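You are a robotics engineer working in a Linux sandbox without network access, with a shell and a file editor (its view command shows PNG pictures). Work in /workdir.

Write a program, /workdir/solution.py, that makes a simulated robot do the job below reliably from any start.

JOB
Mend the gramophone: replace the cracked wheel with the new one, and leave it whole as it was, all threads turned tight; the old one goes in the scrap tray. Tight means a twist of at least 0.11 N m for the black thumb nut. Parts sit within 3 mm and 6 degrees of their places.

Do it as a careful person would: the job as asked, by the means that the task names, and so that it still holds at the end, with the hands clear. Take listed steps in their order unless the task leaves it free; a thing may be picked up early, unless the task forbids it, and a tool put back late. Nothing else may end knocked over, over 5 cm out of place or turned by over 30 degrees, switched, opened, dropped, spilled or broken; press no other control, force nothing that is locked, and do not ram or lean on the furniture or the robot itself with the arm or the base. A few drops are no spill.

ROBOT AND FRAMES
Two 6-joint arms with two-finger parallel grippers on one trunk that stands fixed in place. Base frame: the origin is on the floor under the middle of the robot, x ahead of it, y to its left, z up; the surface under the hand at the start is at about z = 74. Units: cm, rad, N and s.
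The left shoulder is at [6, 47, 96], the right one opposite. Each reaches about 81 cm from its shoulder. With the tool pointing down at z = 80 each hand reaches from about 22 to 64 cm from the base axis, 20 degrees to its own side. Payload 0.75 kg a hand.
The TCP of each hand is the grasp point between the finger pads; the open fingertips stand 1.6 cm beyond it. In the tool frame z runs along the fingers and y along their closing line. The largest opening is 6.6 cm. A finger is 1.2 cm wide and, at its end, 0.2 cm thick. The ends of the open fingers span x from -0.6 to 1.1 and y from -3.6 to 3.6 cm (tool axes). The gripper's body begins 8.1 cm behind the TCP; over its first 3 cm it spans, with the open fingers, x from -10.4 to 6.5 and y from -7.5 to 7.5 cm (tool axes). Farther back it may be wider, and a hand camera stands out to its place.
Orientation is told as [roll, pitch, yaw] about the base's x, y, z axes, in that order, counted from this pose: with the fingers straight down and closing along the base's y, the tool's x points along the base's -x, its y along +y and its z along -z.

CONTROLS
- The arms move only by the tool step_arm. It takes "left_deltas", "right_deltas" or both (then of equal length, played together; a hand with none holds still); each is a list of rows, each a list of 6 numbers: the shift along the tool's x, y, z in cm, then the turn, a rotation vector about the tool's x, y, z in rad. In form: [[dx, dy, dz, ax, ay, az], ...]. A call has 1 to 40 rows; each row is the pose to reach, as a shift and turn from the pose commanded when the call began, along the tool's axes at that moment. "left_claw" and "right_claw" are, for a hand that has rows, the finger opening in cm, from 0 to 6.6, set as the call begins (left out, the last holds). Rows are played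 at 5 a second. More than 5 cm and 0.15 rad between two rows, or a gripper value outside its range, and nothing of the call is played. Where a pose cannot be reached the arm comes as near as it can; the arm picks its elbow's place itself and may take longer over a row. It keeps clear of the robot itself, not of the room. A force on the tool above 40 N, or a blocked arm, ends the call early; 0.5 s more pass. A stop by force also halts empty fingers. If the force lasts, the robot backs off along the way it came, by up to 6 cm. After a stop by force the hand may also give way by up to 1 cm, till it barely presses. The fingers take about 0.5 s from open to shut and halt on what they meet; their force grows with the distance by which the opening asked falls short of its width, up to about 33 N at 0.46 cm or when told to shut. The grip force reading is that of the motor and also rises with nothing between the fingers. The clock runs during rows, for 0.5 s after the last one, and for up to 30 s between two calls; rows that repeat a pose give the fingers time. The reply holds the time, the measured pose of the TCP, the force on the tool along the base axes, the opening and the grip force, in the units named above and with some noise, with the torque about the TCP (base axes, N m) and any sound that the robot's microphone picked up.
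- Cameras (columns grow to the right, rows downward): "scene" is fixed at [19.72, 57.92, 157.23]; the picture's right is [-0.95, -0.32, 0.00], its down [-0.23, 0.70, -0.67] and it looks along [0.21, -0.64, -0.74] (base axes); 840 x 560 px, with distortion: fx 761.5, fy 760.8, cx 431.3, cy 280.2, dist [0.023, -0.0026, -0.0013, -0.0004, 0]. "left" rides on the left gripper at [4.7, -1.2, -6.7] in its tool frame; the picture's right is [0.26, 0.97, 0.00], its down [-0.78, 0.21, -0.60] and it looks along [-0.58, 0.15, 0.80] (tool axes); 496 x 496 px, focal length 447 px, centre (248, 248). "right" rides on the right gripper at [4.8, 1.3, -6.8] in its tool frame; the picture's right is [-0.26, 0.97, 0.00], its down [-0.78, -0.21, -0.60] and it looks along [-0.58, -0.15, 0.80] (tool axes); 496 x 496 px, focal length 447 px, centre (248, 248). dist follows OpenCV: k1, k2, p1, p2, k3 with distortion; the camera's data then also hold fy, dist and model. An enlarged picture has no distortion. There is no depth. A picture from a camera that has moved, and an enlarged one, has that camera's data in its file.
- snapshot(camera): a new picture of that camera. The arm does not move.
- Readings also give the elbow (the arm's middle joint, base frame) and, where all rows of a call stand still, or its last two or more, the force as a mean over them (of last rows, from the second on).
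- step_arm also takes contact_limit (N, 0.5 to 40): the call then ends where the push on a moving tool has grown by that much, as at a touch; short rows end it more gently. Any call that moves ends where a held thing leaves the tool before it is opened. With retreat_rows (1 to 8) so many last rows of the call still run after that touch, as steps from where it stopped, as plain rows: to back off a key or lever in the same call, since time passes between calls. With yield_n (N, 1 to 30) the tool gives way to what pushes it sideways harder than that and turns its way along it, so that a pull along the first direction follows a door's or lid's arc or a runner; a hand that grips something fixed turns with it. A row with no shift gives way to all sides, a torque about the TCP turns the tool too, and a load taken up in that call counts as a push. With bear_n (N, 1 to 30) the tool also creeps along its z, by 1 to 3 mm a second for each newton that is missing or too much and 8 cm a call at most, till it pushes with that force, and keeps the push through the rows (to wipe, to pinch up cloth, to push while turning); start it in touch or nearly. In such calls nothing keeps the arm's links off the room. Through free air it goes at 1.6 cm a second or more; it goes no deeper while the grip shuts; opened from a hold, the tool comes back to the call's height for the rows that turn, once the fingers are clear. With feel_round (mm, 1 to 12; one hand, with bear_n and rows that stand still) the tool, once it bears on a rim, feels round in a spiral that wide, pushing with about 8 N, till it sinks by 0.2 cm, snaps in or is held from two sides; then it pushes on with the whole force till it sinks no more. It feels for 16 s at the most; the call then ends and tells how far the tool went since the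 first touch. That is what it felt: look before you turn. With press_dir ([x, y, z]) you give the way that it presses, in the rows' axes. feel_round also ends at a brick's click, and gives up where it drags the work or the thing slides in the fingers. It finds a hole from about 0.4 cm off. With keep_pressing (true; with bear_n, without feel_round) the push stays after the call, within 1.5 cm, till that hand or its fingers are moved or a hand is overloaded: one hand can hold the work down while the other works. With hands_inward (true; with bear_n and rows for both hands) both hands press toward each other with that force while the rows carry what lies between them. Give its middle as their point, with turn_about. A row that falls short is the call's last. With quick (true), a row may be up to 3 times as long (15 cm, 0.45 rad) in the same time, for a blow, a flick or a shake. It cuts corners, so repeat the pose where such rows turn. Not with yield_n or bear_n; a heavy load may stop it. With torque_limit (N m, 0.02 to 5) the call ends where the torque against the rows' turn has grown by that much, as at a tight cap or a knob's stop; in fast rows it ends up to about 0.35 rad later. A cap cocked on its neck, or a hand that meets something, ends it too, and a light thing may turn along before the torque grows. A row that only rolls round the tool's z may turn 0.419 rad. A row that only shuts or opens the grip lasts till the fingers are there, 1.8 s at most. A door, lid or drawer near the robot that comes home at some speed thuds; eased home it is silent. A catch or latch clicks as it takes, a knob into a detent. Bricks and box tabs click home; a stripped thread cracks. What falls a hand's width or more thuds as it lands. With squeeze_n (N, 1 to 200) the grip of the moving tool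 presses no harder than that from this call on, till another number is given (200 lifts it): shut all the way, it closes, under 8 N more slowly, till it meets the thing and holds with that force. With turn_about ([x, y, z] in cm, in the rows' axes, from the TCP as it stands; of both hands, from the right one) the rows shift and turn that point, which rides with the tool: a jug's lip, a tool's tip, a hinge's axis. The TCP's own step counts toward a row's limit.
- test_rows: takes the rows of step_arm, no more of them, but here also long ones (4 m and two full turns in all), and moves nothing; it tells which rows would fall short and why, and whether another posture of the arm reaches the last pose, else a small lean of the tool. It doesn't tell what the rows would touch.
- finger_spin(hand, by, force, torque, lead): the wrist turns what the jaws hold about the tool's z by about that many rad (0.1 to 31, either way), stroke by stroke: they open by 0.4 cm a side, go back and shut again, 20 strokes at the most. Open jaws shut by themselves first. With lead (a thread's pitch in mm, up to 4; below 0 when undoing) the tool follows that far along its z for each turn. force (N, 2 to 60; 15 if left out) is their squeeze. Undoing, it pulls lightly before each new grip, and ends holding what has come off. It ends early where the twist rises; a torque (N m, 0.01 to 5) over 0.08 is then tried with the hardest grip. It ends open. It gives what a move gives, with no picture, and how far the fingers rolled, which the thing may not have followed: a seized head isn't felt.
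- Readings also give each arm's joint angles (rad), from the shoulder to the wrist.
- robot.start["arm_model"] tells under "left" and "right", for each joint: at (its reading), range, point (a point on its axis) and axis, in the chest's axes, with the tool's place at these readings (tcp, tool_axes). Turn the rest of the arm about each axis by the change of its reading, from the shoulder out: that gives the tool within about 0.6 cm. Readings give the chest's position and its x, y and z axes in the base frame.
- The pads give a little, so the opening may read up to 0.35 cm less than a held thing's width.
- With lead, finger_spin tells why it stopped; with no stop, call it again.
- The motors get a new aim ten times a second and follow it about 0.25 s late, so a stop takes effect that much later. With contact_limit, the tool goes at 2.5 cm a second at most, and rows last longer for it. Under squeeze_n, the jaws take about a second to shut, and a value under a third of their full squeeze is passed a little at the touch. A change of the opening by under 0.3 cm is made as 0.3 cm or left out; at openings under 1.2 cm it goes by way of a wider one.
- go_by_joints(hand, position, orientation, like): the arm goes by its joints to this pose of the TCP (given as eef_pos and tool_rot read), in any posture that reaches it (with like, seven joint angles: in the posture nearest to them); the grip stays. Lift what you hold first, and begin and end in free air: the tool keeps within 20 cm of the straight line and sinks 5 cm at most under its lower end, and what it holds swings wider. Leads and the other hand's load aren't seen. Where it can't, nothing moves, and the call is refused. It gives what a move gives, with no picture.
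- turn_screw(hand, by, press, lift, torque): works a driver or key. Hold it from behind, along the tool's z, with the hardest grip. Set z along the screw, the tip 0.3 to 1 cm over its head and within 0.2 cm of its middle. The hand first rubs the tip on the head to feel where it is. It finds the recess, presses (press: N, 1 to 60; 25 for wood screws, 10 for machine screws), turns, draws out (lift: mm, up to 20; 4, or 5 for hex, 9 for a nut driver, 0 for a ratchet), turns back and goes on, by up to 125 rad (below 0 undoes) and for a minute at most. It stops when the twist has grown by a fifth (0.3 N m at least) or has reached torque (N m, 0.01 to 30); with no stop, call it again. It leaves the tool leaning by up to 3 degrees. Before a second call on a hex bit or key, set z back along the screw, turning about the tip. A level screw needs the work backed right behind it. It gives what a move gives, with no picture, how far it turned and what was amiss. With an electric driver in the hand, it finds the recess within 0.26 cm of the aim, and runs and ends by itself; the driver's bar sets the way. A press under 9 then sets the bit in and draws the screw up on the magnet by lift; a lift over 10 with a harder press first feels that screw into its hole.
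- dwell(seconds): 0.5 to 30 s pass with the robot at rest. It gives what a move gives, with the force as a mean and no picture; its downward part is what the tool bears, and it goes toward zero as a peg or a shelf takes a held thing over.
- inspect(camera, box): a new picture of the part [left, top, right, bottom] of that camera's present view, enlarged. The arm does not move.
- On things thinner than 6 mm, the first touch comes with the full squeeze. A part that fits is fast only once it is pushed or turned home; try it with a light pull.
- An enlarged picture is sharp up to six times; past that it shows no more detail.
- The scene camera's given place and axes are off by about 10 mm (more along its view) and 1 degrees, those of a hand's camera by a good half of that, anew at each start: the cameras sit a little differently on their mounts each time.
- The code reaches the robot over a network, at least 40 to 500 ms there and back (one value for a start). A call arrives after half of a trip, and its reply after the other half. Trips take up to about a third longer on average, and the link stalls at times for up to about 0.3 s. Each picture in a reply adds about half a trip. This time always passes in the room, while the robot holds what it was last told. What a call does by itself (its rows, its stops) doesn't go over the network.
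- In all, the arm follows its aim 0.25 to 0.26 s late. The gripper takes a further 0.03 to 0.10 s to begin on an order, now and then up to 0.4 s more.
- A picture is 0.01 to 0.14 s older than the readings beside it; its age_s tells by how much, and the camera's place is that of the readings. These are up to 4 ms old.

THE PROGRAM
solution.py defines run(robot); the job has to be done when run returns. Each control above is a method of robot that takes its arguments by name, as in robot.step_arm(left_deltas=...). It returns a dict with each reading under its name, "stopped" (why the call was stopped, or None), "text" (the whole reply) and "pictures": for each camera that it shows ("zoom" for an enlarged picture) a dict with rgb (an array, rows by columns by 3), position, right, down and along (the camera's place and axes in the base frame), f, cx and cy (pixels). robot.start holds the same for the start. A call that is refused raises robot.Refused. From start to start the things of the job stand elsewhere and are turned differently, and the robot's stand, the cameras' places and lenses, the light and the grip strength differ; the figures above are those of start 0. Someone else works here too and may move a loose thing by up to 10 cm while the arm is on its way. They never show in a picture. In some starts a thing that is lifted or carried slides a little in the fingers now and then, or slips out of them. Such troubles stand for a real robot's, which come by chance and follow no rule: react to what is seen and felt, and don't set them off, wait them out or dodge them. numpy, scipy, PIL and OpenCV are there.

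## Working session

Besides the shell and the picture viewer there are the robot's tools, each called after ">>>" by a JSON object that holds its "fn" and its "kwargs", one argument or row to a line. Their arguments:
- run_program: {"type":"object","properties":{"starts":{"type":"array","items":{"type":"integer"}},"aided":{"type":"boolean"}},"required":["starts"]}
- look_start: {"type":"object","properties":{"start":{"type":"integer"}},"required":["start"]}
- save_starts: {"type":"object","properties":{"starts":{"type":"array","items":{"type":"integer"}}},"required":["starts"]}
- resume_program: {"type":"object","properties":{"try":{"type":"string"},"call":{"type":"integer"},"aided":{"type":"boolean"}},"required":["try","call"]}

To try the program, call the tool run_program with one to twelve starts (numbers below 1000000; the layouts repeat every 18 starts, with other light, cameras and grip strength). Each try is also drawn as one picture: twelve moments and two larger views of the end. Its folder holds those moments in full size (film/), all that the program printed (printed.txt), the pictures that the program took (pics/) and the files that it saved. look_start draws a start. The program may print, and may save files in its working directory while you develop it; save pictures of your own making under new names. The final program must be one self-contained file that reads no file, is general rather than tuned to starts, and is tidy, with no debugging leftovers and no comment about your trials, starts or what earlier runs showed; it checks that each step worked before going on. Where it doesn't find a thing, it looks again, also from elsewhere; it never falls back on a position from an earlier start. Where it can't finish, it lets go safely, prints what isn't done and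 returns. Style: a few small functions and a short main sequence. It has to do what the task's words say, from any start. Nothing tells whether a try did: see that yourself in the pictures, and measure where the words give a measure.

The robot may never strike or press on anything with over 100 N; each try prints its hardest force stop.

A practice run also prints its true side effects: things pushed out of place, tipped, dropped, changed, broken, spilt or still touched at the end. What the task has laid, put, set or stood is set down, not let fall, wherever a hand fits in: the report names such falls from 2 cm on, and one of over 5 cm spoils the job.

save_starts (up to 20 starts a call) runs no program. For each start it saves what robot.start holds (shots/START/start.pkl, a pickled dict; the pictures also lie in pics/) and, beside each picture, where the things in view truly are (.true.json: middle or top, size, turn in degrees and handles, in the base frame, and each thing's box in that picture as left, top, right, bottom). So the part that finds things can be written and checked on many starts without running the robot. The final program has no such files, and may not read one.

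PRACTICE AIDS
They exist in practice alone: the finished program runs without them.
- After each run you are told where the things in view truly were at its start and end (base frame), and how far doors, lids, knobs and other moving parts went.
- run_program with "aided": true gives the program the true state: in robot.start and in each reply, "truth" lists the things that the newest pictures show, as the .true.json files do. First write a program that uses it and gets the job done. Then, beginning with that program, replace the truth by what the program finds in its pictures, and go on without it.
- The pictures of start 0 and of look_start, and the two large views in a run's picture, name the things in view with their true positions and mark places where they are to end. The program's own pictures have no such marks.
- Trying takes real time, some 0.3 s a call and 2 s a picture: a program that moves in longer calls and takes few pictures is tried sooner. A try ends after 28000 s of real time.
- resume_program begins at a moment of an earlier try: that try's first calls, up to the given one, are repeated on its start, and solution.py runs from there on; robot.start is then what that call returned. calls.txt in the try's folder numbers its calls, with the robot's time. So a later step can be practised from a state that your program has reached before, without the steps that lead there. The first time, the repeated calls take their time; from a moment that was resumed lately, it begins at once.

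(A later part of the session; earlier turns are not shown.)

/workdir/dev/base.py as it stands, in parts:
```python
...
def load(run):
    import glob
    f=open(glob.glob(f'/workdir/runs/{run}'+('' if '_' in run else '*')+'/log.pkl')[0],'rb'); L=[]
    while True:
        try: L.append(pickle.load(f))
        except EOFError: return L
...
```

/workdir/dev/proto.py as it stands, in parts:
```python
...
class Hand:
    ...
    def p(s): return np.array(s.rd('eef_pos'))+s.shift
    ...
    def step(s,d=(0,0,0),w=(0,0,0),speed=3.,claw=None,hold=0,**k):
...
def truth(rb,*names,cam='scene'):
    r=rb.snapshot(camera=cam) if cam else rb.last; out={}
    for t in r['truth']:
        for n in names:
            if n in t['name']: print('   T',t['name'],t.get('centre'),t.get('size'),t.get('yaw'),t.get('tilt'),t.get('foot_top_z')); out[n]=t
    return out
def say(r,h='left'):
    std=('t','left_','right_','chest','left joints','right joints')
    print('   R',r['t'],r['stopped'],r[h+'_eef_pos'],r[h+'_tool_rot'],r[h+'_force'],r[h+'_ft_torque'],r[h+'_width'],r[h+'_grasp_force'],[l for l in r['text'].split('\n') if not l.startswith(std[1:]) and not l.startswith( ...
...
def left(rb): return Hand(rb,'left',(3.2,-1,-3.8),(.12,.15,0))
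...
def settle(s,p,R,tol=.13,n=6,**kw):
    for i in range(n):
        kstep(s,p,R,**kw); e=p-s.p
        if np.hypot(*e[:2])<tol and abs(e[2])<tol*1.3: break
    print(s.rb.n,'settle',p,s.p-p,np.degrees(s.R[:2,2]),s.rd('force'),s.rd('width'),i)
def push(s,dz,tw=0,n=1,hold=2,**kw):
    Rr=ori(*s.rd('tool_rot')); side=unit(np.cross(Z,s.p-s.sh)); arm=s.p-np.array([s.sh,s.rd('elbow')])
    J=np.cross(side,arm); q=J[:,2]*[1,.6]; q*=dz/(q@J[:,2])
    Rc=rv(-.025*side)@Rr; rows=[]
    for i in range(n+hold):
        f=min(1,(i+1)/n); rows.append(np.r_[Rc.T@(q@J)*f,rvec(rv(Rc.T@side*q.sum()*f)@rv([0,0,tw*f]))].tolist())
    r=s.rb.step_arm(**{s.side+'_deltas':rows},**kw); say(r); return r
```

View /workdir/pics/m.png

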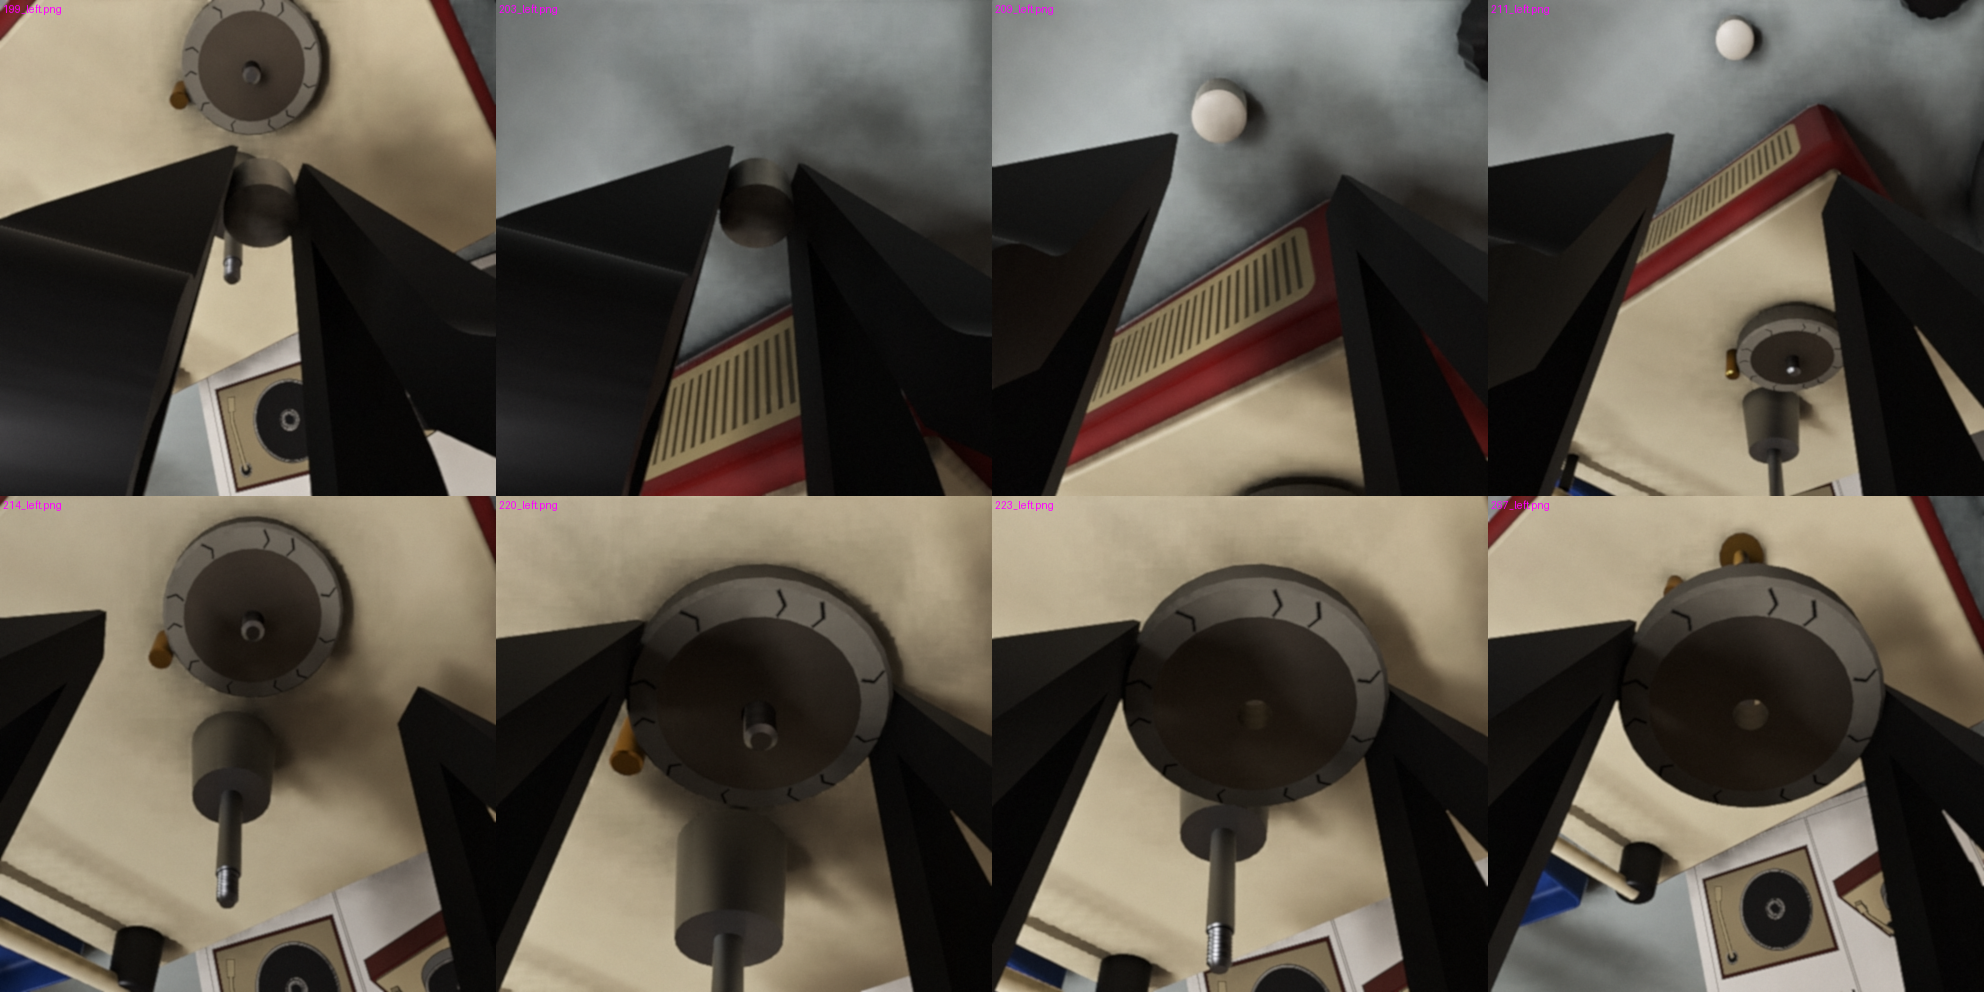

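```bash
cd /workdir && cat > solution.py <<'E'
import sys; sys.path.insert(0,'/workdir/dev')
from proto import *
def run(robot):
    rb=Log(robot); L=left(rb); L.shift=np.array([.1,.1,0]); A=ori(0,0,-.9); W=np.array([39.65,14.4,0])
    for off,ang,bear,rad in ((.2,0,8,5),(.25,1.5,8,5),(.3,3,8,5),(.35,4.6,8,5),(.3,.8,5,8),(.3,2.3,5,8),(.3,3.9,5,8),(.3,5.5,5,8)):
        t=truth(rb,'cracked',cam='left' if off==.2 else None)['cracked']['centre']
        if off==.2: L.step()
        P=L.p+W-t+[off*np.cos(ang),off*np.sin(ang),0]; P[2]=83.9
        settle(L,P,A,tol=.1); truth(rb,'cracked',cam=None)
        r=rb.step_arm(left_deltas=[[0]*6]*2,bear_n=bear,feel_round=rad); say(r)
        truth(rb,'cracked','portable',cam=None)
        settle(L,np.r_[L.p[:2],84.5],A,speed=.5,n=2)
E
```

```text
(no output)
```

>>> {"fn": "resume_program", "kwargs": {
  "try": "017_start12",
  "call": 184,
  "aided": true
}}

```text
start 12: the program ran to its end; ended at 422 s after 57 calls; force stops 0; side effects: gram worn is still touched; picture: runs/018_start12/film.png
truly, at the start (base frame, cm): new wheel middle [34.2, -11.2, 75.2], turned -18.0 degrees; gramophone platter middle [43.5, 10.5, 82.6], turned -90.0 degrees; brass spacer middle [43.5, 10.5, 85.2], turned -90.0 degrees; black thumb nut middle [43.5, 10.5, 86.7], turned -90.0 degrees; scrap tray inside top [48.4, -18.4, 74.4], turned -100.0 degrees; spares board middle [33.5, -17.0, 74.4], turned -89.0 degrees; red portable gramophone middle [43.5, 8.0, 80.4], turned -90.0 degrees; scrap tray middle [48.4, -18.4, 75.5], turned -100.0 degrees
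truly, at the end (base frame, cm): new wheel middle [34.2, -11.2, 75.2], turned -18.0 degrees; gramophone platter middle [45.3, 32.7, 76.0], turned -91.0 degrees; white retaining cap middle [28.4, 19.9, 74.6], turned -84.0 degrees; cracked wheel middle [39.7, 13.0, 83.2], turned -85.0 degrees; scrap tray inside top [48.4, -18.4, 74.4], turned -100.0 degrees; red portable gramophone middle [43.5, 8.1, 80.4], turned -90.0 degrees; gramophone leaflet middle [69.7, 14.5, 87.3], turned -100.0 degrees; spares board middle [33.5, -17.0, 74.4], turned -89.0 degrees; scrap tray middle [48.4, -18.4, 75.5], turned -100.0 degrees
el [39.8, 14.4, 83.5] [5.1, 5.0, 1.0] -85.0 1 [82.9, 84.0]
39 settle [39.47  14.584 83.9  ] [-0.     0.026  0.04 ] [-0.289  0.14 ] [0.2, -0.8, -1.8] 4.93 1
   T cracked wheel [39.4, 14.6, 82.9] [5.1, 5.0, 1.0] -84.0 1 [82.4, 83.5]
   R 367.9 stopped in row 2 (left hand): it sank and bears again, or is held from two sides; the commanded pose is now the measured one [39.61, 14.31, 81.82] [-0.049, -0.044, -0.829] [-0.1, -0.3, 0.8] [0.0, 0.06, -0.02] 4.93 31.7 ['the left tool went since the first touch: [-0.07, 0.11, -1.71]', 'stopped in row 2 (left hand): it sank and bears again, or is held from two sides; the commanded pose is now the measured one']
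   T cracked wheel [39.7, 14.4, 80.8] [5.1, 5.0, 1.0] -85.0 0 [80.3, 81.3]
   T red portable gramophone [43.5, 8.1, 80.4] [27.0, 22.0, 12.8] -90.0 0 [74.0, 86.7]
42 settle [39.71 14.41 84.5 ] [-0.08  0.01 -0.13] [-0.233  0.057] [0.8, -1.7, -1.9] 4.93 1
   T cracked wheel [39.6, 14.5, 83.4] [5.1, 5.0, 1.0] -85.0 1 [82.8, 83.9]
46 settle [39.462 14.114 83.9  ] [0.018 0.076 0.09 ] [0.    0.232] [1.1, 0.3, 0.6] 4.93 3
   T cracked wheel [39.5, 14.2, 83.0] [5.1, 5.0, 1.0] -84.0 1 [82.4, 83.5]
   R 392.2 stopped in row 2 (left hand): it sank and bears again, or is held from two sides; the commanded pose is now the measured one [39.67, 14.28, 82.72] [-0.059, -0.028, -0.852] [0.4, -0.3, 1.6] [-0.05, -0.03, -0.02] 4.93 32.2 ['the left tool went since the first touch: [0.11, 0.33, -0.89]', 'stopped in row 2 (left hand): it sank and bears again, or is held from two sides; the commanded pose is now the measured one']
   T cracked wheel [39.7, 14.4, 81.7] [5.1, 5.0, 1.0] -86.0 1 [81.1, 82.3]
   T red portable gramophone [43.5, 8.1, 80.4] [27.0, 22.0, 12.8] -90.0 0 [74.0, 86.7]
49 settle [39.77 14.38 84.5 ] [ 0.02 -0.01  0.06] [-0.046 -0.171] [0.2, -1.2, -1.8] 4.93 1
   T cracked wheel [39.8, 14.4, 83.5] [5.1, 5.0, 1.0] -84.0 1 [83.0, 84.1]
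54 settle [39.853 14.158 83.9  ] [-0.063 -0.008 -0.02 ] [0.092 0.102] [-1.4, 1.0, 0.4] 4.93 4
   T cracked wheel [39.8, 14.2, 82.9] [5.1, 5.0, 1.0] -85.0 1 [82.3, 83.4]
   R 419.0 None [39.81, 13.09, 83.58] [-0.04, -0.046, -0.829] [1.7, 2.7, 4.5] [0.05, -0.02, 0.0] 4.93 31.6 ['the left tool went since the first touch: [-0.01, -0.69, -0.01]']
   T cracked wheel [39.9, 13.2, 82.6] [5.1, 5.0, 1.0] -84.0 0 [82.1, 83.1]
   T red portable gramophone [43.5, 8.1, 80.4] [27.0, 22.0, 12.8] -90.0 0 [74.0, 86.7]
57 settle [39.91 13.19 84.5 ] [-0.22 -0.17 -0.32] [-0.165  0.137] [3.3, -2.2, -0.2] 4.93 1
```

```bash
cd /workdir && cut -c1-400 runs/018_start12/printed.txt
```

```text
   T cracked wheel [39.7, 14.5, 84.1] [5.1, 5.0, 1.0] -85.0 0 [83.5, 84.6]
6 settle [39.86 14.35 83.9 ] [0.03 0.06 0.05] [-0.015  0.237] [-0.7, 0.2, 0.0] 4.96 3
   T cracked wheel [39.9, 14.5, 82.9] [5.1, 5.0, 1.0] -86.0 0 [82.4, 83.4]
   R 272.9 stopped in row 2 (left hand): it sank and bears again, or is held from two sides; the commanded pose is now the measured one [39.67, 14.33, 81.86] [-0.051, -0.044, -0.841] [2.4, -2.1, 4.4] [0.12, 0.14, -0.03] 4.96 32.8 ['the left tool went since the first touch: [-0.33, 0.15, -1.8]', 'stopped in row 2 (left hand): it sank and bears again, or is held from two sides; the commanded pose is
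   T cracked wheel [39.7, 14.5, 80.8] [5.1, 5.0, 1.0] -86.0 1 [80.3, 81.4]
   T red portable gramophone [43.5, 8.1, 80.4] [27.0, 22.0, 12.8] -90.0 0 [74.0, 86.7]
9 settle [39.77 14.43 84.5 ] [0.07 0.   0.03] [0.136 0.055] [3.7, -3.1, -2.3] 4.96 1
   T cracked wheel [39.8, 14.5, 83.5] [5.1, 5.0, 1.0] -85.0 0 [83.0, 84.0]
13 settle [39.708 14.579 83.9  ] [-0.038 -0.019 -0.01 ] [-0.272 -0.066] [0.5, -2.1, 0.2] 4.96 3
   T cracked wheel [39.6, 14.6, 82.9] [5.1, 5.0, 1.0] -85.0 0 [82.4, 83.4]
   R 289.5 stopped in row 2 (left hand): it sank and bears again, or is held from two sides; the commanded pose is now the measured one [39.68, 14.28, 81.86] [-0.052, -0.045, -0.833] [0.4, -1.2, 4.3] [0.06, 0.04, -0.04] 4.96 32.9 ['the left tool went since the first touch: [-0.16, 0.05, -1.77]', 'stopped in row 2 (left hand): it sank and bears again, or is held from two sides; the commanded pose i
   T cracked wheel [39.7, 14.4, 80.8] [5.1, 5.0, 1.0] -86.0 1 [80.3, 81.3]
   T red portable gramophone [43.5, 8.1, 80.4] [27.0, 22.0, 12.8] -90.0 0 [74.0, 86.7]
16 settle [39.78 14.38 84.5 ] [0.   0.19 0.1 ] [-0.134  0.491] [-2.9, 2.9, -0.9] 4.96 1
   T cracked wheel [39.8, 14.6, 83.6] [5.1, 5.0, 1.0] -85.0 1 [83.0, 84.1]
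19 settle [39.333 14.412 83.9  ] [-0.033 -0.012  0.01 ] [ 0.037 -0.014] [1.3, -1.4, -0.1] 4.96 2
   T cracked wheel [39.3, 14.5, 82.9] [5.1, 5.0, 1.0] -85.0 0 [82.4, 83.4]
   R 303.1 stopped in row 2 (left hand): it sank and bears again, or is held from two sides; the commanded pose is now the measured one [39.66, 14.25, 81.83] [-0.047, -0.037, -0.831] [1.0, -0.8, 4.7] [-0.07, 0.01, 0.0] 4.96 32.7 ['the left tool went since the first touch: [0.16, 0.15, -1.8]', 'stopped in row 2 (left hand): it sank and bears again, or is held from two sides; the commanded pose is n
   T cracked wheel [39.7, 14.4, 80.8] [5.1, 5.0, 1.0] -85.0 0 [80.3, 81.3]
   T red portable gramophone [43.5, 8.1, 80.4] [27.0, 22.0, 12.8] -90.0 0 [74.0, 86.7]
22 settle [39.76 14.35 84.5 ] [-0.18  0.08 -0.06] [-0.331  0.272] [-0.7, 1.3, -1.4] 4.96 1
   T cracked wheel [39.6, 14.5, 83.4] [5.1, 5.0, 1.0] -85.0 1 [82.9, 84.0]
28 settle [39.591 13.982 83.9  ] [-0.001  0.098 -0.07 ] [-0.179  0.089] [2.8, -1.9, -1.8] 4.96 5
   T cracked wheel [39.6, 14.1, 82.8] [5.1, 5.0, 1.0] -85.0 1 [82.3, 83.3]
   R 331.4 None [39.55, 13.74, 83.62] [-0.038, -0.068, -0.824] [8.6, -2.7, 7.9] [0.12, 0.02, -0.13] 4.96 32.7 ['the left tool went since the first touch: [-0.19, -0.04, 0.0]']
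   T cracked wheel [39.6, 13.9, 82.6] [5.1, 5.0, 1.0] -85.0 1 [82.0, 83.2]
   T red portable gramophone [43.5, 8.1, 80.4] [27.0, 22.0, 12.8] -90.0 0 [74.0, 86.7]
31 settle [39.65 13.84 84.5 ] [-0.68 -0.11 -0.57] [-0.909  0.717] [-1.2, 0.8, -1.0] 4.96 1
   T cracked wheel [39.0, 13.8, 82.9] [5.1, 5.0, 1.0] -86.0 2 [82.3, 83.5]
34 settle [39.829 14.545 83.9  ] [ 0.071 -0.015 -0.01 ] [ 0.053 -0.019] [-0.1, 0.1, -1.0] 4.96 2
   T cracked wheel [39.9, 14.6, 82.9] [5.1, 5.0, 1.0] -85.0 1 [82.3, 83.4]
   R 354.1 stopped in row 2 (left hand): it sank and bears again, or is held from two sides; the commanded pose is now the measured one [39.6, 14.36, 81.82] [-0.047, -0.05, -0.834] [1.6, -1.4, 4.9] [0.16, 0.11, 0.0] 4.93 31.8 ['the left tool went since the first touch: [-0.54, 0.19, -1.81]', 'stopped in row 2 (left hand): it sank and bears again, or is held from two sides; the commanded pose is no
   T cracked wheel [39.7, 14.4, 80.8] [5.1, 5.0, 1.0] -85.0 0 [80.3, 81.3]
   T red portable gramophone [43.5, 8.1, 80.4] [27.0, 22.0, 12.8] -90.0 0 [74.0, 86.7]
37 settle [39.7  14.46 84.5 ] [ 0.12 -0.1  -0.01] [ 0.082 -0.062] [0.8, -1.8, -1.6] 4.93 1
   T cracked wheel [39.8, 14.4, 83.5] [5.1, 5.0, 1.0] -85.0 1 [82.9, 84.0]
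39 settle [39.47  14.584 83.9  ] [-0.     0.026  0.04 ] [-0.289  0.14 ] [0.2, -0.8, -1.8] 4.93 1
   T cracked wheel [39.4, 14.6, 82.9] [5.1, 5.0, 1.0] -84.0 1 [82.4, 83.5]
   R 367.9 stopped in row 2 (left hand): it sank and bears again, or is held from two sides; the commanded pose is now the measured one [39.61, 14.31, 81.82] [-0.049, -0.044, -0.829] [-0.1, -0.3, 0.8] [0.0, 0.06, -0.02] 4.93 31.7 ['the left tool went since the first touch: [-0.07, 0.11, -1.71]', 'stopped in row 2 (left hand): it sank and bears again, or is held from two sides; the commanded pose i
   T cracked wheel [39.7, 14.4, 80.8] [5.1, 5.0, 1.0] -85.0 0 [80.3, 81.3]
   T red portable gramophone [43.5, 8.1, 80.4] [27.0, 22.0, 12.8] -90.0 0 [74.0, 86.7]
42 settle [39.71 14.41 84.5 ] [-0.08  0.01 -0.13] [-0.233  0.057] [0.8, -1.7, -1.9] 4.93 1
   T cracked wheel [39.6, 14.5, 83.4] [5.1, 5.0, 1.0] -85.0 1 [82.8, 83.9]
46 settle [39.462 14.114 83.9  ] [0.018 0.076 0.09 ] [0.    0.232] [1.1, 0.3, 0.6] 4.93 3
   T cracked wheel [39.5, 14.2, 83.0] [5.1, 5.0, 1.0] -84.0 1 [82.4, 83.5]
   R 392.2 stopped in row 2 (left hand): it sank and bears again, or is held from two sides; the commanded pose is now the measured one [39.67, 14.28, 82.72] [-0.059, -0.028, -0.852] [0.4, -0.3, 1.6] [-0.05, -0.03, -0.02] 4.93 32.2 ['the left tool went since the first touch: [0.11, 0.33, -0.89]', 'stopped in row 2 (left hand): it sank and bears again, or is held from two sides; the commanded pose 
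   T cracked wheel [39.7, 14.4, 81.7] [5.1, 5.0, 1.0] -86.0 1 [81.1, 82.3]
   T red portable gramophone [43.5, 8.1, 80.4] [27.0, 22.0, 12.8] -90.0 0 [74.0, 86.7]
49 settle [39.77 14.38 84.5 ] [ 0.02 -0.01  0.06] [-0.046 -0.171] [0.2, -1.2, -1.8] 4.93 1
   T cracked wheel [39.8, 14.4, 83.5] [5.1, 5.0, 1.0] -84.0 1 [83.0, 84.1]
54 settle [39.853 14.158 83.9  ] [-0.063 -0.008 -0.02 ] [0.092 0.102] [-1.4, 1.0, 0.4] 4.93 4
   T cracked wheel [39.8, 14.2, 82.9] [5.1, 5.0, 1.0] -85.0 1 [82.3, 83.4]
   R 419.0 None [39.81, 13.09, 83.58] [-0.04, -0.046, -0.829] [1.7, 2.7, 4.5] [0.05, -0.02, 0.0] 4.93 31.6 ['the left tool went since the first touch: [-0.01, -0.69, -0.01]']
   T cracked wheel [39.9, 13.2, 82.6] [5.1, 5.0, 1.0] -84.0 0 [82.1, 83.1]
   T red portable gramophone [43.5, 8.1, 80.4] [27.0, 22.0, 12.8] -90.0 0 [74.0, 86.7]
57 settle [39.91 13.19 84.5 ] [-0.22 -0.17 -0.32] [-0.165  0.137] [3.3, -2.2, -0.2] 4.93 1
```

```bash
cd /workdir && grep -n "ori(0,0" runs/011_start12/*.py | head -20; ls runs/011_start12; python3 - <<'E'
import sys; sys.path.insert(0,'/workdir/dev')
from base import *
w=None
for i,(n,k,r) in enumerate(load('011')):
    if 'left_claw' in k: print(i,k['left_claw'],r['left_eef_pos'],r['left_tool_rot'],r['left_width'])
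E
```

```text
24:    settle(L,S+[-2,8,91],ori(0,0,-1.5),.3,speed=3); rb.snapshot(camera='left')
calls.txt
film
film.png
log.pkl
pics
printed.txt
solution.py
18 4.5 [31.38, 27.27, 75.81] [-0.063, 0.019, 0.061] 4.51
22 3.4 [43.14, 10.64, 89.45] [-0.051, 0.023, 0.066] 3.42
23 3.4 [43.38, 10.42, 90.01] [-0.049, 0.023, 0.07] 3.42
27 0 [43.48, 10.38, 86.38] [-0.055, 0.016, 0.068] 2.27
39 4.5 [31.46, 34.87, 75.78] [-0.065, 0.016, 0.058] 4.45
43 5 [43.84, 10.75, 89.41] [-0.045, 0.014, 0.073] 4.98
44 5 [43.18, 10.32, 89.49] [-0.045, 0.026, 0.065] 4.98
45 5 [43.46, 10.27, 90.2] [-0.063, 0.014, 0.068] 4.98
49 0 [43.4, 10.4, 85.15] [-0.054, 0.019, 0.063] 3.56
62 6.6 [45.29, 32.6, 78.41] [-0.061, 0.014, 0.058] 6.52
```

```bash
cd /workdir && cat >> dev/proto.py <<'E'
def fetch(rb,L,name,A,z,op,guess):
    P=np.r_[guess,0.]
    settle(L,P+max(z+7,L.p[2])*Z,A,n=1,speed=3,claw=op); settle(L,P+(z+5)*Z,A,n=1,speed=3); t=truth(rb,name,cam='left')[name]['centre']; L.step(); P=np.r_[t[:2],0]
    settle(L,P+(z+2)*Z,A,n=2); settle(L,P+z*Z,A); say(L.step(claw=0,hold=2)); truth(rb,name,cam='left'); L.step()
def onto(rb,L,name,A,W,zhigh,z,bear=8):
    settle(L,np.r_[L.p[:2],zhigh],A,n=1); settle(L,W+zhigh*Z,A,n=2,speed=3)
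    for k in range(4):
        t=truth(rb,name,cam='left')[name]['centre']; P=L.p+W-t; P[2]=z
        settle(L,P,A,tol=.1); truth(rb,name,cam='left')
        r=rb.step_arm(left_deltas=[[0]*6]*2,bear_n=bear,feel_round=5); say(r); truth(rb,name,'portable',cam='left')
        if r['stopped']: break
        L.step([0,0,1.5])
E
cat > solution.py <<'E'
import sys; sys.path.insert(0,'/workdir/dev')
from proto import *
def run(robot):
    rb=Log(robot); L=left(rb); L.shift=np.array([.1,.1,0]); A=ori(0,0,-.9); W=np.array([39.65,14.4,0])
    onto(rb,L,'cracked',A,W,85,83.9); L.step(claw=6.6); L.step([0,0,6]); truth(rb,'cracked',cam='left')
    fetch(rb,L,'cap',A,75.8,3.2,[28.4,19.9])
    onto(rb,L,'cap',A,W,88,84.2)
    for i in range(8):
        r=push(L,-.7); truth(rb,'cap',cam=None)
        if r['left_force'][2]>30: break
    push(L,.7*(i+1),n=3);push(L,1.5); truth(rb,'cap','portable',cam='left'); push(L,-1.5)
    L.step(claw=3.2); L.step([0,0,6]); truth(rb,'cap',cam='left')
E
```

```text
(no output)
```

>>> {"fn": "resume_program", "kwargs": {
  "try": "017_start12",
  "call": 184,
  "aided": true
}}

```text
start 12: the program ran to its end; ended at 344 s after 60 calls; force stops 0; side effects: none; picture: runs/019_start12/film.png
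truly, at the start (base frame, cm): new wheel middle [34.2, -11.2, 75.2], turned -18.0 degrees; gramophone platter middle [43.5, 10.5, 82.6], turned -90.0 degrees; brass spacer middle [43.5, 10.5, 85.2], turned -90.0 degrees; black thumb nut middle [43.5, 10.5, 86.7], turned -90.0 degrees; scrap tray inside top [48.4, -18.4, 74.4], turned -100.0 degrees; spares board middle [33.5, -17.0, 74.4], turned -89.0 degrees; red portable gramophone middle [43.5, 8.0, 80.4], turned -90.0 degrees; scrap tray middle [48.4, -18.4, 75.5], turned -100.0 degrees
truly, at the end (base frame, cm): new wheel middle [34.2, -11.2, 75.2], turned -18.0 degrees; gramophone platter middle [45.3, 32.7, 76.0], turned -91.0 degrees; white retaining cap middle [39.8, 14.5, 82.1], turned -77.0 degrees; cracked wheel middle [39.7, 14.5, 80.8], turned -86.0 degrees; scrap tray inside top [48.4, -18.4, 74.4], turned -100.0 degrees; red portable gramophone middle [43.5, 8.1, 80.4], turned -90.0 degrees; gramophone leaflet middle [69.7, 14.5, 87.3], turned -100.0 degrees; spares board middle [33.5, -17.0, 74.4], turned -89.0 degrees; scrap tray middle [48.4, -18.4, 75.5], turned -100.0 degrees
 14.51 84.2 ] [0.04 0.02 0.  ] [ 0.334 -0.174] [-0.3, 0.0, -0.9] 1.34 2
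   T white retaining cap [39.7, 14.4, 83.0] [1.5, 1.5, 1.2] -78.0 1 [82.4, 83.6]
   R 330.7 stopped in row 2 (left hand): it sank and bears again, or is held from two sides; the commanded pose is now the measured one [39.64, 14.36, 83.25] [-0.044, -0.04, -0.826] [0.3, 0.0, 4.1] [-0.07, -0.03, -0.02] 1.34 33.3 ['the left tool went since the first touch: [0.01, 0.04, -0.53]', 'stopped in row 2 (left hand): it sank and bears again, or is held from two sides; the commanded pose is now the measured one']
   T white retaining cap [39.8, 14.4, 82.1] [1.5, 1.5, 1.2] -77.0 6 [81.4, 82.8]
   T red portable gramophone [43.5, 8.1, 80.4] [27.0, 22.0, 12.8] -90.0 0 [74.0, 86.7]
   R 331.9 None [39.62, 14.37, 83.24] [-0.044, -0.04, -0.826] [-2.0, 1.2, 6.2] [-0.05, -0.08, 0.03] 1.34 32.6 []
   T white retaining cap [39.8, 14.4, 82.1] [1.5, 1.5, 1.2] -77.0 6 [81.4, 82.8]
   R 333.1 None [39.62, 14.39, 83.21] [-0.044, -0.038, -0.826] [-2.7, 1.9, 11.1] [-0.04, -0.08, -0.02] 1.34 32.7 []
   T white retaining cap [39.8, 14.4, 82.1] [1.5, 1.5, 1.2] -77.0 6 [81.4, 82.8]
   R 334.2 None [39.61, 14.36, 83.13] [-0.045, -0.039, -0.826] [-0.8, 1.5, 16.0] [0.1, 0.01, -0.03] 1.34 33.1 []
   T white retaining cap [39.8, 14.4, 82.0] [1.5, 1.5, 1.2] -77.0 6 [81.3, 82.7]
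   R 335.4 None [39.6, 14.36, 83.1] [-0.045, -0.039, -0.826] [-1.5, 1.3, 20.3] [0.08, 0.11, -0.01] 1.34 33.2 []
   T white retaining cap [39.8, 14.4, 82.0] [1.5, 1.5, 1.2] -77.0 6 [81.3, 82.7]
   R 336.6 None [39.63, 14.39, 83.03] [-0.044, -0.038, -0.825] [-0.7, 0.8, 29.0] [0.17, 0.16, -0.09] 1.32 33.2 []
   T white retaining cap [39.8, 14.4, 82.0] [1.5, 1.5, 1.2] -76.0 3 [81.3, 82.6]
   R 337.8 None [39.63, 14.39, 83.02] [-0.044, -0.038, -0.825] [-1.9, 1.8, 30.7] [0.18, 0.12, -0.05] 1.32 33.0 []
   T white retaining cap [39.8, 14.4, 82.0] [1.5, 1.5, 1.2] -76.0 3 [81.3, 82.6]
   R 339.3 None [39.61, 14.39, 83.08] [-0.044, -0.037, -0.826] [-1.4, 1.0, 3.3] [0.0, 0.03, -0.04] 1.32 33.7 []
   R 340.5 None [39.62, 14.34, 83.46] [-0.047, -0.035, -0.826] [-2.7, 3.0, -2.5] [0.0, -0.07, 0.02] 1.29 33.2 []
   T white retaining cap [39.8, 14.4, 82.4] [1.5, 1.5, 1.2] -76.0 3 [81.7, 83.0]
   T red portable gramophone [43.5, 8.1, 80.4] [27.0, 22.0, 12.8] -90.0 0 [74.0, 86.7]
   R 341.8 None [39.63, 14.37, 83.35] [-0.045, -0.037, -0.826] [-2.1, 3.2, 0.6] [-0.06, -0.01, 0.0] 1.29 32.9 []
   T white retaining cap [39.8, 14.5, 82.1] [1.5, 1.5, 1.2] -77.0 0 [81.5, 82.7]
```

```bash
cd /workdir && cut -c1-400 runs/019_start12/printed.txt
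```

```text
1 settle [39.71 14.45 85.  ] [-0.19 -0.11  0.12] [-0.235 -0.309] [-0.1, 0.7, -2.5] 4.96 0
3 settle [39.65 14.4  85.  ] [ 0.16 -0.21  0.17] [ 0.37  -0.421] [-1.8, 2.4, 0.0] 4.96 1
   T cracked wheel [39.8, 14.3, 84.1] [5.1, 5.0, 1.0] -85.0 0 [83.6, 84.7]
6 settle [39.66 14.29 83.9 ] [ 0.05  0.   -0.09] [0.178 0.008] [-0.4, 0.0, -0.8] 4.96 1
   T cracked wheel [39.7, 14.3, 82.8] [5.1, 5.0, 1.0] -86.0 0 [82.3, 83.3]
   R 274.8 None [39.57, 13.76, 83.65] [-0.037, -0.07, -0.82] [8.1, -2.6, 8.2] [0.14, -0.04, -0.09] 4.96 33.4 ['the left tool went since the first touch: [-0.31, -0.18, 0.0]']
   T cracked wheel [39.7, 13.9, 82.6] [5.1, 5.0, 1.0] -85.0 2 [82.0, 83.2]
   T red portable gramophone [43.5, 8.1, 80.4] [27.0, 22.0, 12.8] -90.0 0 [74.0, 86.7]
   T cracked wheel [38.3, 13.8, 82.6] [5.1, 5.0, 1.0] -86.0 1 [82.0, 83.2]
16 settle [39.68 14.32 83.9 ] [ 0.02 -0.07 -0.03] [-0.049 -0.17 ] [1.0, -1.2, -1.4] 4.96 4
   T cracked wheel [39.7, 14.3, 82.8] [5.1, 5.0, 1.0] -86.0 1 [82.3, 83.4]
   R 298.0 stopped in row 2 (left hand): it sank and bears again, or is held from two sides; the commanded pose is now the measured one [39.62, 14.3, 81.85] [-0.047, -0.047, -0.838] [0.5, -1.2, 4.2] [-0.06, 0.01, -0.01] 4.96 32.7 ['the left tool went since the first touch: [-0.31, 0.32, -1.8]', 'stopped in row 2 (left hand): it sank and bears again, or is held from two sides; the commanded pose is
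   T cracked wheel [39.7, 14.4, 80.8] [5.1, 5.0, 1.0] -86.0 0 [80.3, 81.3]
   T red portable gramophone [43.5, 8.1, 80.4] [27.0, 22.0, 12.8] -90.0 0 [74.0, 86.7]
   T cracked wheel [39.7, 14.4, 80.8] [5.1, 5.0, 1.0] -86.0 0 [80.3, 81.3]
23 settle [28.4  19.9  86.81] [ 0.45 -0.44  1.08] [ 1.076 -1.076] [2.5, -3.4, -0.7] 3.16 0
24 settle [28.4 19.9 80.8] [0.13 0.16 0.19] [-0.164  0.082] [1.2, 0.3, -0.8] 3.16 0
   T white retaining cap [28.4, 19.9, 74.6] [1.5, 1.5, 1.2] -84.0 0 [74.0, 75.2]
28 settle [28.4 19.9 77.8] [-0.15  0.08 -0.14] [-0.188  0.093] [2.5, -2.9, -2.3] 3.16 1
34 settle [28.4 19.9 75.8] [-0.36  0.01 -0.05] [-0.309  0.432] [-20.7, 7.8, 17.0] 2.97 5
   R 315.9 None [28.66, 20.16, 75.74] [-0.046, -0.03, -0.826] [-17.4, 8.4, 15.0] [-0.1, -1.09, 0.28] 1.34 33.0 []
   T white retaining cap [28.7, 20.1, 74.6] [1.5, 1.5, 1.2] -83.0 0 [74.0, 75.2]
38 settle [28.76 20.26 88.  ] [ 1.18  0.31 -0.62] [ 0.84 -0.31] [0.0, 1.4, -2.3] 1.34 0
40 settle [39.65 14.4  88.  ] [ 0.13 -0.09 -0.37] [0.011 0.028] [5.1, -4.3, -0.9] 1.34 1
   T white retaining cap [39.9, 14.2, 86.5] [1.5, 1.5, 1.2] -78.0 1 [85.9, 87.1]
44 settle [39.53 14.51 84.2 ] [0.04 0.02 0.  ] [ 0.334 -0.174] [-0.3, 0.0, -0.9] 1.34 2
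   T white retaining cap [39.7, 14.4, 83.0] [1.5, 1.5, 1.2] -78.0 1 [82.4, 83.6]
   R 330.7 stopped in row 2 (left hand): it sank and bears again, or is held from two sides; the commanded pose is now the measured one [39.64, 14.36, 83.25] [-0.044, -0.04, -0.826] [0.3, 0.0, 4.1] [-0.07, -0.03, -0.02] 1.34 33.3 ['the left tool went since the first touch: [0.01, 0.04, -0.53]', 'stopped in row 2 (left hand): it sank and bears again, or is held from two sides; the commanded pose is
   T white retaining cap [39.8, 14.4, 82.1] [1.5, 1.5, 1.2] -77.0 6 [81.4, 82.8]
   T red portable gramophone [43.5, 8.1, 80.4] [27.0, 22.0, 12.8] -90.0 0 [74.0, 86.7]
   R 331.9 None [39.62, 14.37, 83.24] [-0.044, -0.04, -0.826] [-2.0, 1.2, 6.2] [-0.05, -0.08, 0.03] 1.34 32.6 []
   T white retaining cap [39.8, 14.4, 82.1] [1.5, 1.5, 1.2] -77.0 6 [81.4, 82.8]
   R 333.1 None [39.62, 14.39, 83.21] [-0.044, -0.038, -0.826] [-2.7, 1.9, 11.1] [-0.04, -0.08, -0.02] 1.34 32.7 []
   T white retaining cap [39.8, 14.4, 82.1] [1.5, 1.5, 1.2] -77.0 6 [81.4, 82.8]
   R 334.2 None [39.61, 14.36, 83.13] [-0.045, -0.039, -0.826] [-0.8, 1.5, 16.0] [0.1, 0.01, -0.03] 1.34 33.1 []
   T white retaining cap [39.8, 14.4, 82.0] [1.5, 1.5, 1.2] -77.0 6 [81.3, 82.7]
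   R 335.4 None [39.6, 14.36, 83.1] [-0.045, -0.039, -0.826] [-1.5, 1.3, 20.3] [0.08, 0.11, -0.01] 1.34 33.2 []
   T white retaining cap [39.8, 14.4, 82.0] [1.5, 1.5, 1.2] -77.0 6 [81.3, 82.7]
   R 336.6 None [39.63, 14.39, 83.03] [-0.044, -0.038, -0.825] [-0.7, 0.8, 29.0] [0.17, 0.16, -0.09] 1.32 33.2 []
   T white retaining cap [39.8, 14.4, 82.0] [1.5, 1.5, 1.2] -76.0 3 [81.3, 82.6]
   R 337.8 None [39.63, 14.39, 83.02] [-0.044, -0.038, -0.825] [-1.9, 1.8, 30.7] [0.18, 0.12, -0.05] 1.32 33.0 []
   T white retaining cap [39.8, 14.4, 82.0] [1.5, 1.5, 1.2] -76.0 3 [81.3, 82.6]
   R 339.3 None [39.61, 14.39, 83.08] [-0.044, -0.037, -0.826] [-1.4, 1.0, 3.3] [0.0, 0.03, -0.04] 1.32 33.7 []
   R 340.5 None [39.62, 14.34, 83.46] [-0.047, -0.035, -0.826] [-2.7, 3.0, -2.5] [0.0, -0.07, 0.02] 1.29 33.2 []
   T white retaining cap [39.8, 14.4, 82.4] [1.5, 1.5, 1.2] -76.0 3 [81.7, 83.0]
   T red portable gramophone [43.5, 8.1, 80.4] [27.0, 22.0, 12.8] -90.0 0 [74.0, 86.7]
   R 341.8 None [39.63, 14.37, 83.35] [-0.045, -0.037, -0.826] [-2.1, 3.2, 0.6] [-0.06, -0.01, 0.0] 1.29 32.9 []
   T white retaining cap [39.8, 14.5, 82.1] [1.5, 1.5, 1.2] -77.0 0 [81.5, 82.7]
```

```bash
cd /workdir && tail -2 runs/019_start12/calls.txt; cat > solution.py <<'E'
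import sys; sys.path.insert(0,'/workdir/dev')
from proto import *
def run(robot):
    rb=Log(robot); L=left(rb); L.shift=np.array([.1,.1,0]); A=ori(0,0,-.9); W=np.array([39.7,14.4,0])
    settle(L,W+86.5*Z,A,claw=0,n=2); settle(L,W+84.6*Z,A); rb.snapshot(camera='left')
    for i in range(10):
        r=push(L,-.6); truth(rb,'cap',cam=None)
        if r['left_force'][2]>32 or 'heard' in r['text']: break
    push(L,.6*(i+1)+1,n=3); L.step([0,0,5],claw=5); truth(rb,'cap','portable',cam='left')
    A=ori(0,0,0); S=np.array([43.5,10.6,0])
    L.step([0,0,4])
    fetch(rb,L,'platter',A,78.45,5.2,[45.3,32.7])
    onto(rb,L,'platter',A,S,93.5,91.6); L.step(claw=5.5); L.step([0,0,6]); truth(rb,'platter',cam='left')
E
```

```text
243 343.7 s step_arm
244 343.7 s snapshot
```

>>> {"fn": "resume_program", "kwargs": {
  "try": "019_start12",
  "call": 243,
  "aided": true
}}

```text
start 12: the program ran to its end; ended at 444 s after 52 calls; force stops 1, the hardest at 41 N; side effects: none; picture: runs/020_start12/film.png
truly, at the start (base frame, cm): new wheel middle [34.2, -11.2, 75.2], turned -18.0 degrees; gramophone platter middle [43.5, 10.5, 82.6], turned -90.0 degrees; brass spacer middle [43.5, 10.5, 85.2], turned -90.0 degrees; black thumb nut middle [43.5, 10.5, 86.7], turned -90.0 degrees; scrap tray inside top [48.4, -18.4, 74.4], turned -100.0 degrees; spares board middle [33.5, -17.0, 74.4], turned -89.0 degrees; red portable gramophone middle [43.5, 8.0, 80.4], turned -90.0 degrees; scrap tray middle [48.4, -18.4, 75.5], turned -100.0 degrees
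truly, at the end (base frame, cm): new wheel middle [34.2, -11.2, 75.2], turned -18.0 degrees; gramophone platter middle [43.6, 10.5, 82.6], turned -72.0 degrees; scrap tray inside top [48.4, -18.4, 74.4], turned -100.0 degrees; red portable gramophone middle [43.5, 8.1, 80.4], turned -90.0 degrees; gramophone leaflet middle [69.7, 14.5, 87.3], turned -100.0 degrees; spares board middle [33.5, -17.0, 74.4], turned -89.0 degrees; scrap tray middle [48.4, -18.4, 75.5], turned -100.0 degrees
] [27.0, 22.0, 12.8] -90.0 0 [74.0, 86.7]
17 settle [45.3  32.7  93.04] [ 0.39 -0.47  0.98] [ 0.794 -1.418] [2.4, -0.8, 0.8] 5.04 0
18 settle [45.3  32.7  83.45] [-0.04 -0.04  0.02] [ 0.023 -0.161] [4.0, -1.8, -0.3] 5.04 0
   T gramophone platter [45.3, 32.7, 76.0] [16.9, 16.9, 4.0] -91.0 0 [74.0, 78.0]
22 settle [45.3  32.7  80.45] [-0.36  0.11 -0.13] [-0.335  0.189] [-2.8, 0.8, -0.5] 5.04 1
24 settle [45.3  32.7  78.45] [-0.06  0.01 -0.07] [-0.107  0.074] [-3.8, 0.4, 4.1] 5.04 1
   R 386.9 None [45.24, 32.62, 78.38] [-0.054, 0.016, 0.064] [-2.6, 1.5, 1.3] [0.12, 0.16, 0.0] 3.56 33.4 ['stops so far: 1, the hardest at 41 N']
   T gramophone platter [45.4, 32.6, 76.0] [16.9, 16.9, 4.0] -91.0 0 [74.0, 78.0]
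28 settle [45.35 32.72 93.5 ] [ 0.39 -0.09 -1.03] [-0.695  0.373] [4.9, -2.1, -3.5] 3.56 0
30 settle [43.5 10.6 93.5] [-0.02 -0.16 -0.47] [-0.199 -0.164] [3.0, -2.7, -3.2] 3.56 1
   T gramophone platter [43.7, 10.5, 90.0] [16.9, 16.9, 4.0] -88.0 1 [87.8, 92.2]
35 settle [43.28 10.54 91.6 ] [0.09 0.01 0.04] [ 0.188 -0.044] [3.0, -2.1, -3.4] 3.56 3
   T gramophone platter [43.6, 10.6, 88.6] [16.9, 16.9, 4.0] -88.0 2 [86.4, 90.9]
   R 418.9 None [45.01, 11.06, 88.87] [-0.092, -0.002, 0.071] [0.7, 2.0, 6.4] [0.06, 0.18, -0.1] 3.39 28.2 ['the left tool went since the first touch: [1.31, 1.0, -0.72]', 'stops so far: 1, the hardest at 41 N']
   T gramophone platter [45.1, 11.1, 86.1] [16.9, 16.9, 4.0] -74.0 19 [81.1, 91.0]
   T red portable gramophone [43.6, 8.1, 80.4] [27.0, 22.0, 12.8] -90.0 0 [74.0, 86.7]
   T gramophone platter [44.5, 11.2, 86.3] [16.9, 16.9, 4.0] -75.0 20 [81.0, 91.6]
46 settle [43.5  10.66 91.6 ] [ 0.09 -0.06  0.01] [ 0.41  -0.214] [-4.2, 4.5, -2.3] 3.39 5
   T gramophone platter [43.6, 10.6, 88.8] [16.9, 16.9, 4.0] -75.0 19 [83.5, 94.1]
   R 442.1 stopped in row 2 (left hand): it sank and bears again, or is held from two sides; the commanded pose is now the measured one [42.92, 10.39, 85.27] [-0.042, -0.009, 0.078] [-1.6, 0.7, 3.8] [-0.13, 0.0, -0.02] 3.39 28.0 ['the left tool went since the first touch: [-1.01, 0.24, -3.94]', 'stops so far: 1, the hardest at 41 N', 'stopped in row 2 (left hand): it sank and bears again, or is held from two sides; the commanded pose is now the measured one']
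   T gramophone platter [43.6, 10.5, 82.6] [16.9, 16.9, 4.0] -72.0 1 [80.5, 84.7]
   T red portable gramophone [43.5, 8.1, 80.4] [27.0, 22.0, 12.8] -90.0 0 [74.0, 86.7]
   T gramophone platter [43.6, 10.5, 82.6] [16.9, 16.9, 4.0] -72.0 0 [80.6, 84.6]
```

```bash
cd /workdir && cut -c1-330 runs/020_start12/printed.txt
```

```text
2 settle [39.7 14.4 86.5] [-0.01  0.11 -0.02] [0.048 0.183] [-0.2, 0.0, 1.1] 0.0 1
3 settle [39.7 14.4 84.6] [ 0.    0.01 -0.16] [ 0.016 -0.14 ] [0.9, -1.9, 0.6] 0.0 0
   R 363.3 None [39.58, 14.32, 84.32] [-0.052, -0.03, -0.829] [-0.5, 1.1, 1.6] [0.01, -0.03, 0.02] 0.0 25.3 ['stops so far: 1, the hardest at 41 N']
   T white retaining cap [41.0, 13.1, 81.9] [1.5, 1.5, 1.2] -81.0 0 [81.3, 82.5]
   R 364.5 None [39.41, 14.45, 83.86] [-0.052, -0.024, -0.829] [0.7, -0.3, 4.5] [-0.03, 0.01, 0.01] 0.0 25.6 ['stops so far: 1, the hardest at 41 N']
   T white retaining cap [41.0, 13.1, 81.9] [1.5, 1.5, 1.2] -81.0 0 [81.3, 82.5]
   R 365.6 None [39.42, 14.45, 83.85] [-0.052, -0.024, -0.829] [-1.1, 0.1, 9.3] [0.03, 0.04, -0.06] 0.0 25.9 ['stops so far: 1, the hardest at 41 N']
   T white retaining cap [41.0, 13.1, 81.9] [1.5, 1.5, 1.2] -81.0 0 [81.3, 82.5]
   R 366.8 None [39.43, 14.44, 83.84] [-0.053, -0.021, -0.831] [-3.3, 2.4, 16.5] [-0.05, -0.12, -0.02] 0.0 25.9 ['stops so far: 1, the hardest at 41 N']
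   T white retaining cap [41.0, 13.1, 81.9] [1.5, 1.5, 1.2] -81.0 0 [81.3, 82.5]
   R 368.0 None [39.43, 14.44, 83.83] [-0.051, -0.021, -0.831] [-0.7, 0.4, 20.2] [0.03, 0.08, -0.04] 0.0 25.1 ['stops so far: 1, the hardest at 41 N']
   T white retaining cap [41.0, 13.1, 81.9] [1.5, 1.5, 1.2] -81.0 0 [81.3, 82.5]
   R 369.1 None [39.44, 14.44, 83.82] [-0.051, -0.021, -0.831] [0.1, 0.1, 29.7] [0.14, 0.13, -0.11] 0.0 25.6 ['stops so far: 1, the hardest at 41 N']
   T white retaining cap [41.0, 13.1, 81.9] [1.5, 1.5, 1.2] -81.0 0 [81.3, 82.5]
   R 370.3 None [39.44, 14.44, 83.81] [-0.051, -0.021, -0.831] [-3.3, 3.5, 30.6] [0.04, -0.12, -0.02] 0.0 25.3 ['stops so far: 1, the hardest at 41 N']
   T white retaining cap [41.0, 13.1, 81.9] [1.5, 1.5, 1.2] -81.0 0 [81.3, 82.5]
   R 371.5 None [39.44, 14.44, 83.81] [-0.051, -0.021, -0.831] [-3.4, 3.5, 33.1] [-0.04, -0.08, -0.08] 0.0 26.0 ['stops so far: 1, the hardest at 41 N']
   T white retaining cap [41.0, 13.1, 81.9] [1.5, 1.5, 1.2] -81.0 0 [81.3, 82.5]
   R 373.0 None [39.74, 14.04, 84.32] [-0.055, -0.033, -0.827] [-0.4, 1.0, -2.2] [0.06, -0.01, -0.01] 0.0 25.4 ['stops so far: 1, the hardest at 41 N']
   T white retaining cap [41.0, 13.1, 81.9] [1.5, 1.5, 1.2] -81.0 0 [81.3, 82.5]
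   T red portable gramophone [43.6, 8.1, 80.4] [27.0, 22.0, 12.8] -90.0 0 [74.0, 86.7]
17 settle [45.3  32.7  93.04] [ 0.39 -0.47  0.98] [ 0.794 -1.418] [2.4, -0.8, 0.8] 5.04 0
18 settle [45.3  32.7  83.45] [-0.04 -0.04  0.02] [ 0.023 -0.161] [4.0, -1.8, -0.3] 5.04 0
   T gramophone platter [45.3, 32.7, 76.0] [16.9, 16.9, 4.0] -91.0 0 [74.0, 78.0]
22 settle [45.3  32.7  80.45] [-0.36  0.11 -0.13] [-0.335  0.189] [-2.8, 0.8, -0.5] 5.04 1
24 settle [45.3  32.7  78.45] [-0.06  0.01 -0.07] [-0.107  0.074] [-3.8, 0.4, 4.1] 5.04 1
   R 386.9 None [45.24, 32.62, 78.38] [-0.054, 0.016, 0.064] [-2.6, 1.5, 1.3] [0.12, 0.16, 0.0] 3.56 33.4 ['stops so far: 1, the hardest at 41 N']
   T gramophone platter [45.4, 32.6, 76.0] [16.9, 16.9, 4.0] -91.0 0 [74.0, 78.0]
28 settle [45.35 32.72 93.5 ] [ 0.39 -0.09 -1.03] [-0.695  0.373] [4.9, -2.1, -3.5] 3.56 0
30 settle [43.5 10.6 93.5] [-0.02 -0.16 -0.47] [-0.199 -0.164] [3.0, -2.7, -3.2] 3.56 1
   T gramophone platter [43.7, 10.5, 90.0] [16.9, 16.9, 4.0] -88.0 1 [87.8, 92.2]
35 settle [43.28 10.54 91.6 ] [0.09 0.01 0.04] [ 0.188 -0.044] [3.0, -2.1, -3.4] 3.56 3
   T gramophone platter [43.6, 10.6, 88.6] [16.9, 16.9, 4.0] -88.0 2 [86.4, 90.9]
   R 418.9 None [45.01, 11.06, 88.87] [-0.092, -0.002, 0.071] [0.7, 2.0, 6.4] [0.06, 0.18, -0.1] 3.39 28.2 ['the left tool went since the first touch: [1.31, 1.0, -0.72]', 'stops so far: 1, the hardest at 41 N']
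   T gramophone platter [45.1, 11.1, 86.1] [16.9, 16.9, 4.0] -74.0 19 [81.1, 91.0]
   T red portable gramophone [43.6, 8.1, 80.4] [27.0, 22.0, 12.8] -90.0 0 [74.0, 86.7]
   T gramophone platter [44.5, 11.2, 86.3] [16.9, 16.9, 4.0] -75.0 20 [81.0, 91.6]
46 settle [43.5  10.66 91.6 ] [ 0.09 -0.06  0.01] [ 0.41  -0.214] [-4.2, 4.5, -2.3] 3.39 5
   T gramophone platter [43.6, 10.6, 88.8] [16.9, 16.9, 4.0] -75.0 19 [83.5, 94.1]
   R 442.1 stopped in row 2 (left hand): it sank and bears again, or is held from two sides; the commanded pose is now the measured one [42.92, 10.39, 85.27] [-0.042, -0.009, 0.078] [-1.6, 0.7, 3.8] [-0.13, 0.0, -0.02] 3.39 28.0 ['the left tool went since the first touch: [-1.01, 0.24, -3.94]', 'stops so far: 1, the hardest at 4
   T gramophone platter [43.6, 10.5, 82.6] [16.9, 16.9, 4.0] -72.0 1 [80.5, 84.7]
   T red portable gramophone [43.5, 8.1, 80.4] [27.0, 22.0, 12.8] -90.0 0 [74.0, 86.7]
   T gramophone platter [43.6, 10.5, 82.6] [16.9, 16.9, 4.0] -72.0 0 [80.6, 84.6]
```

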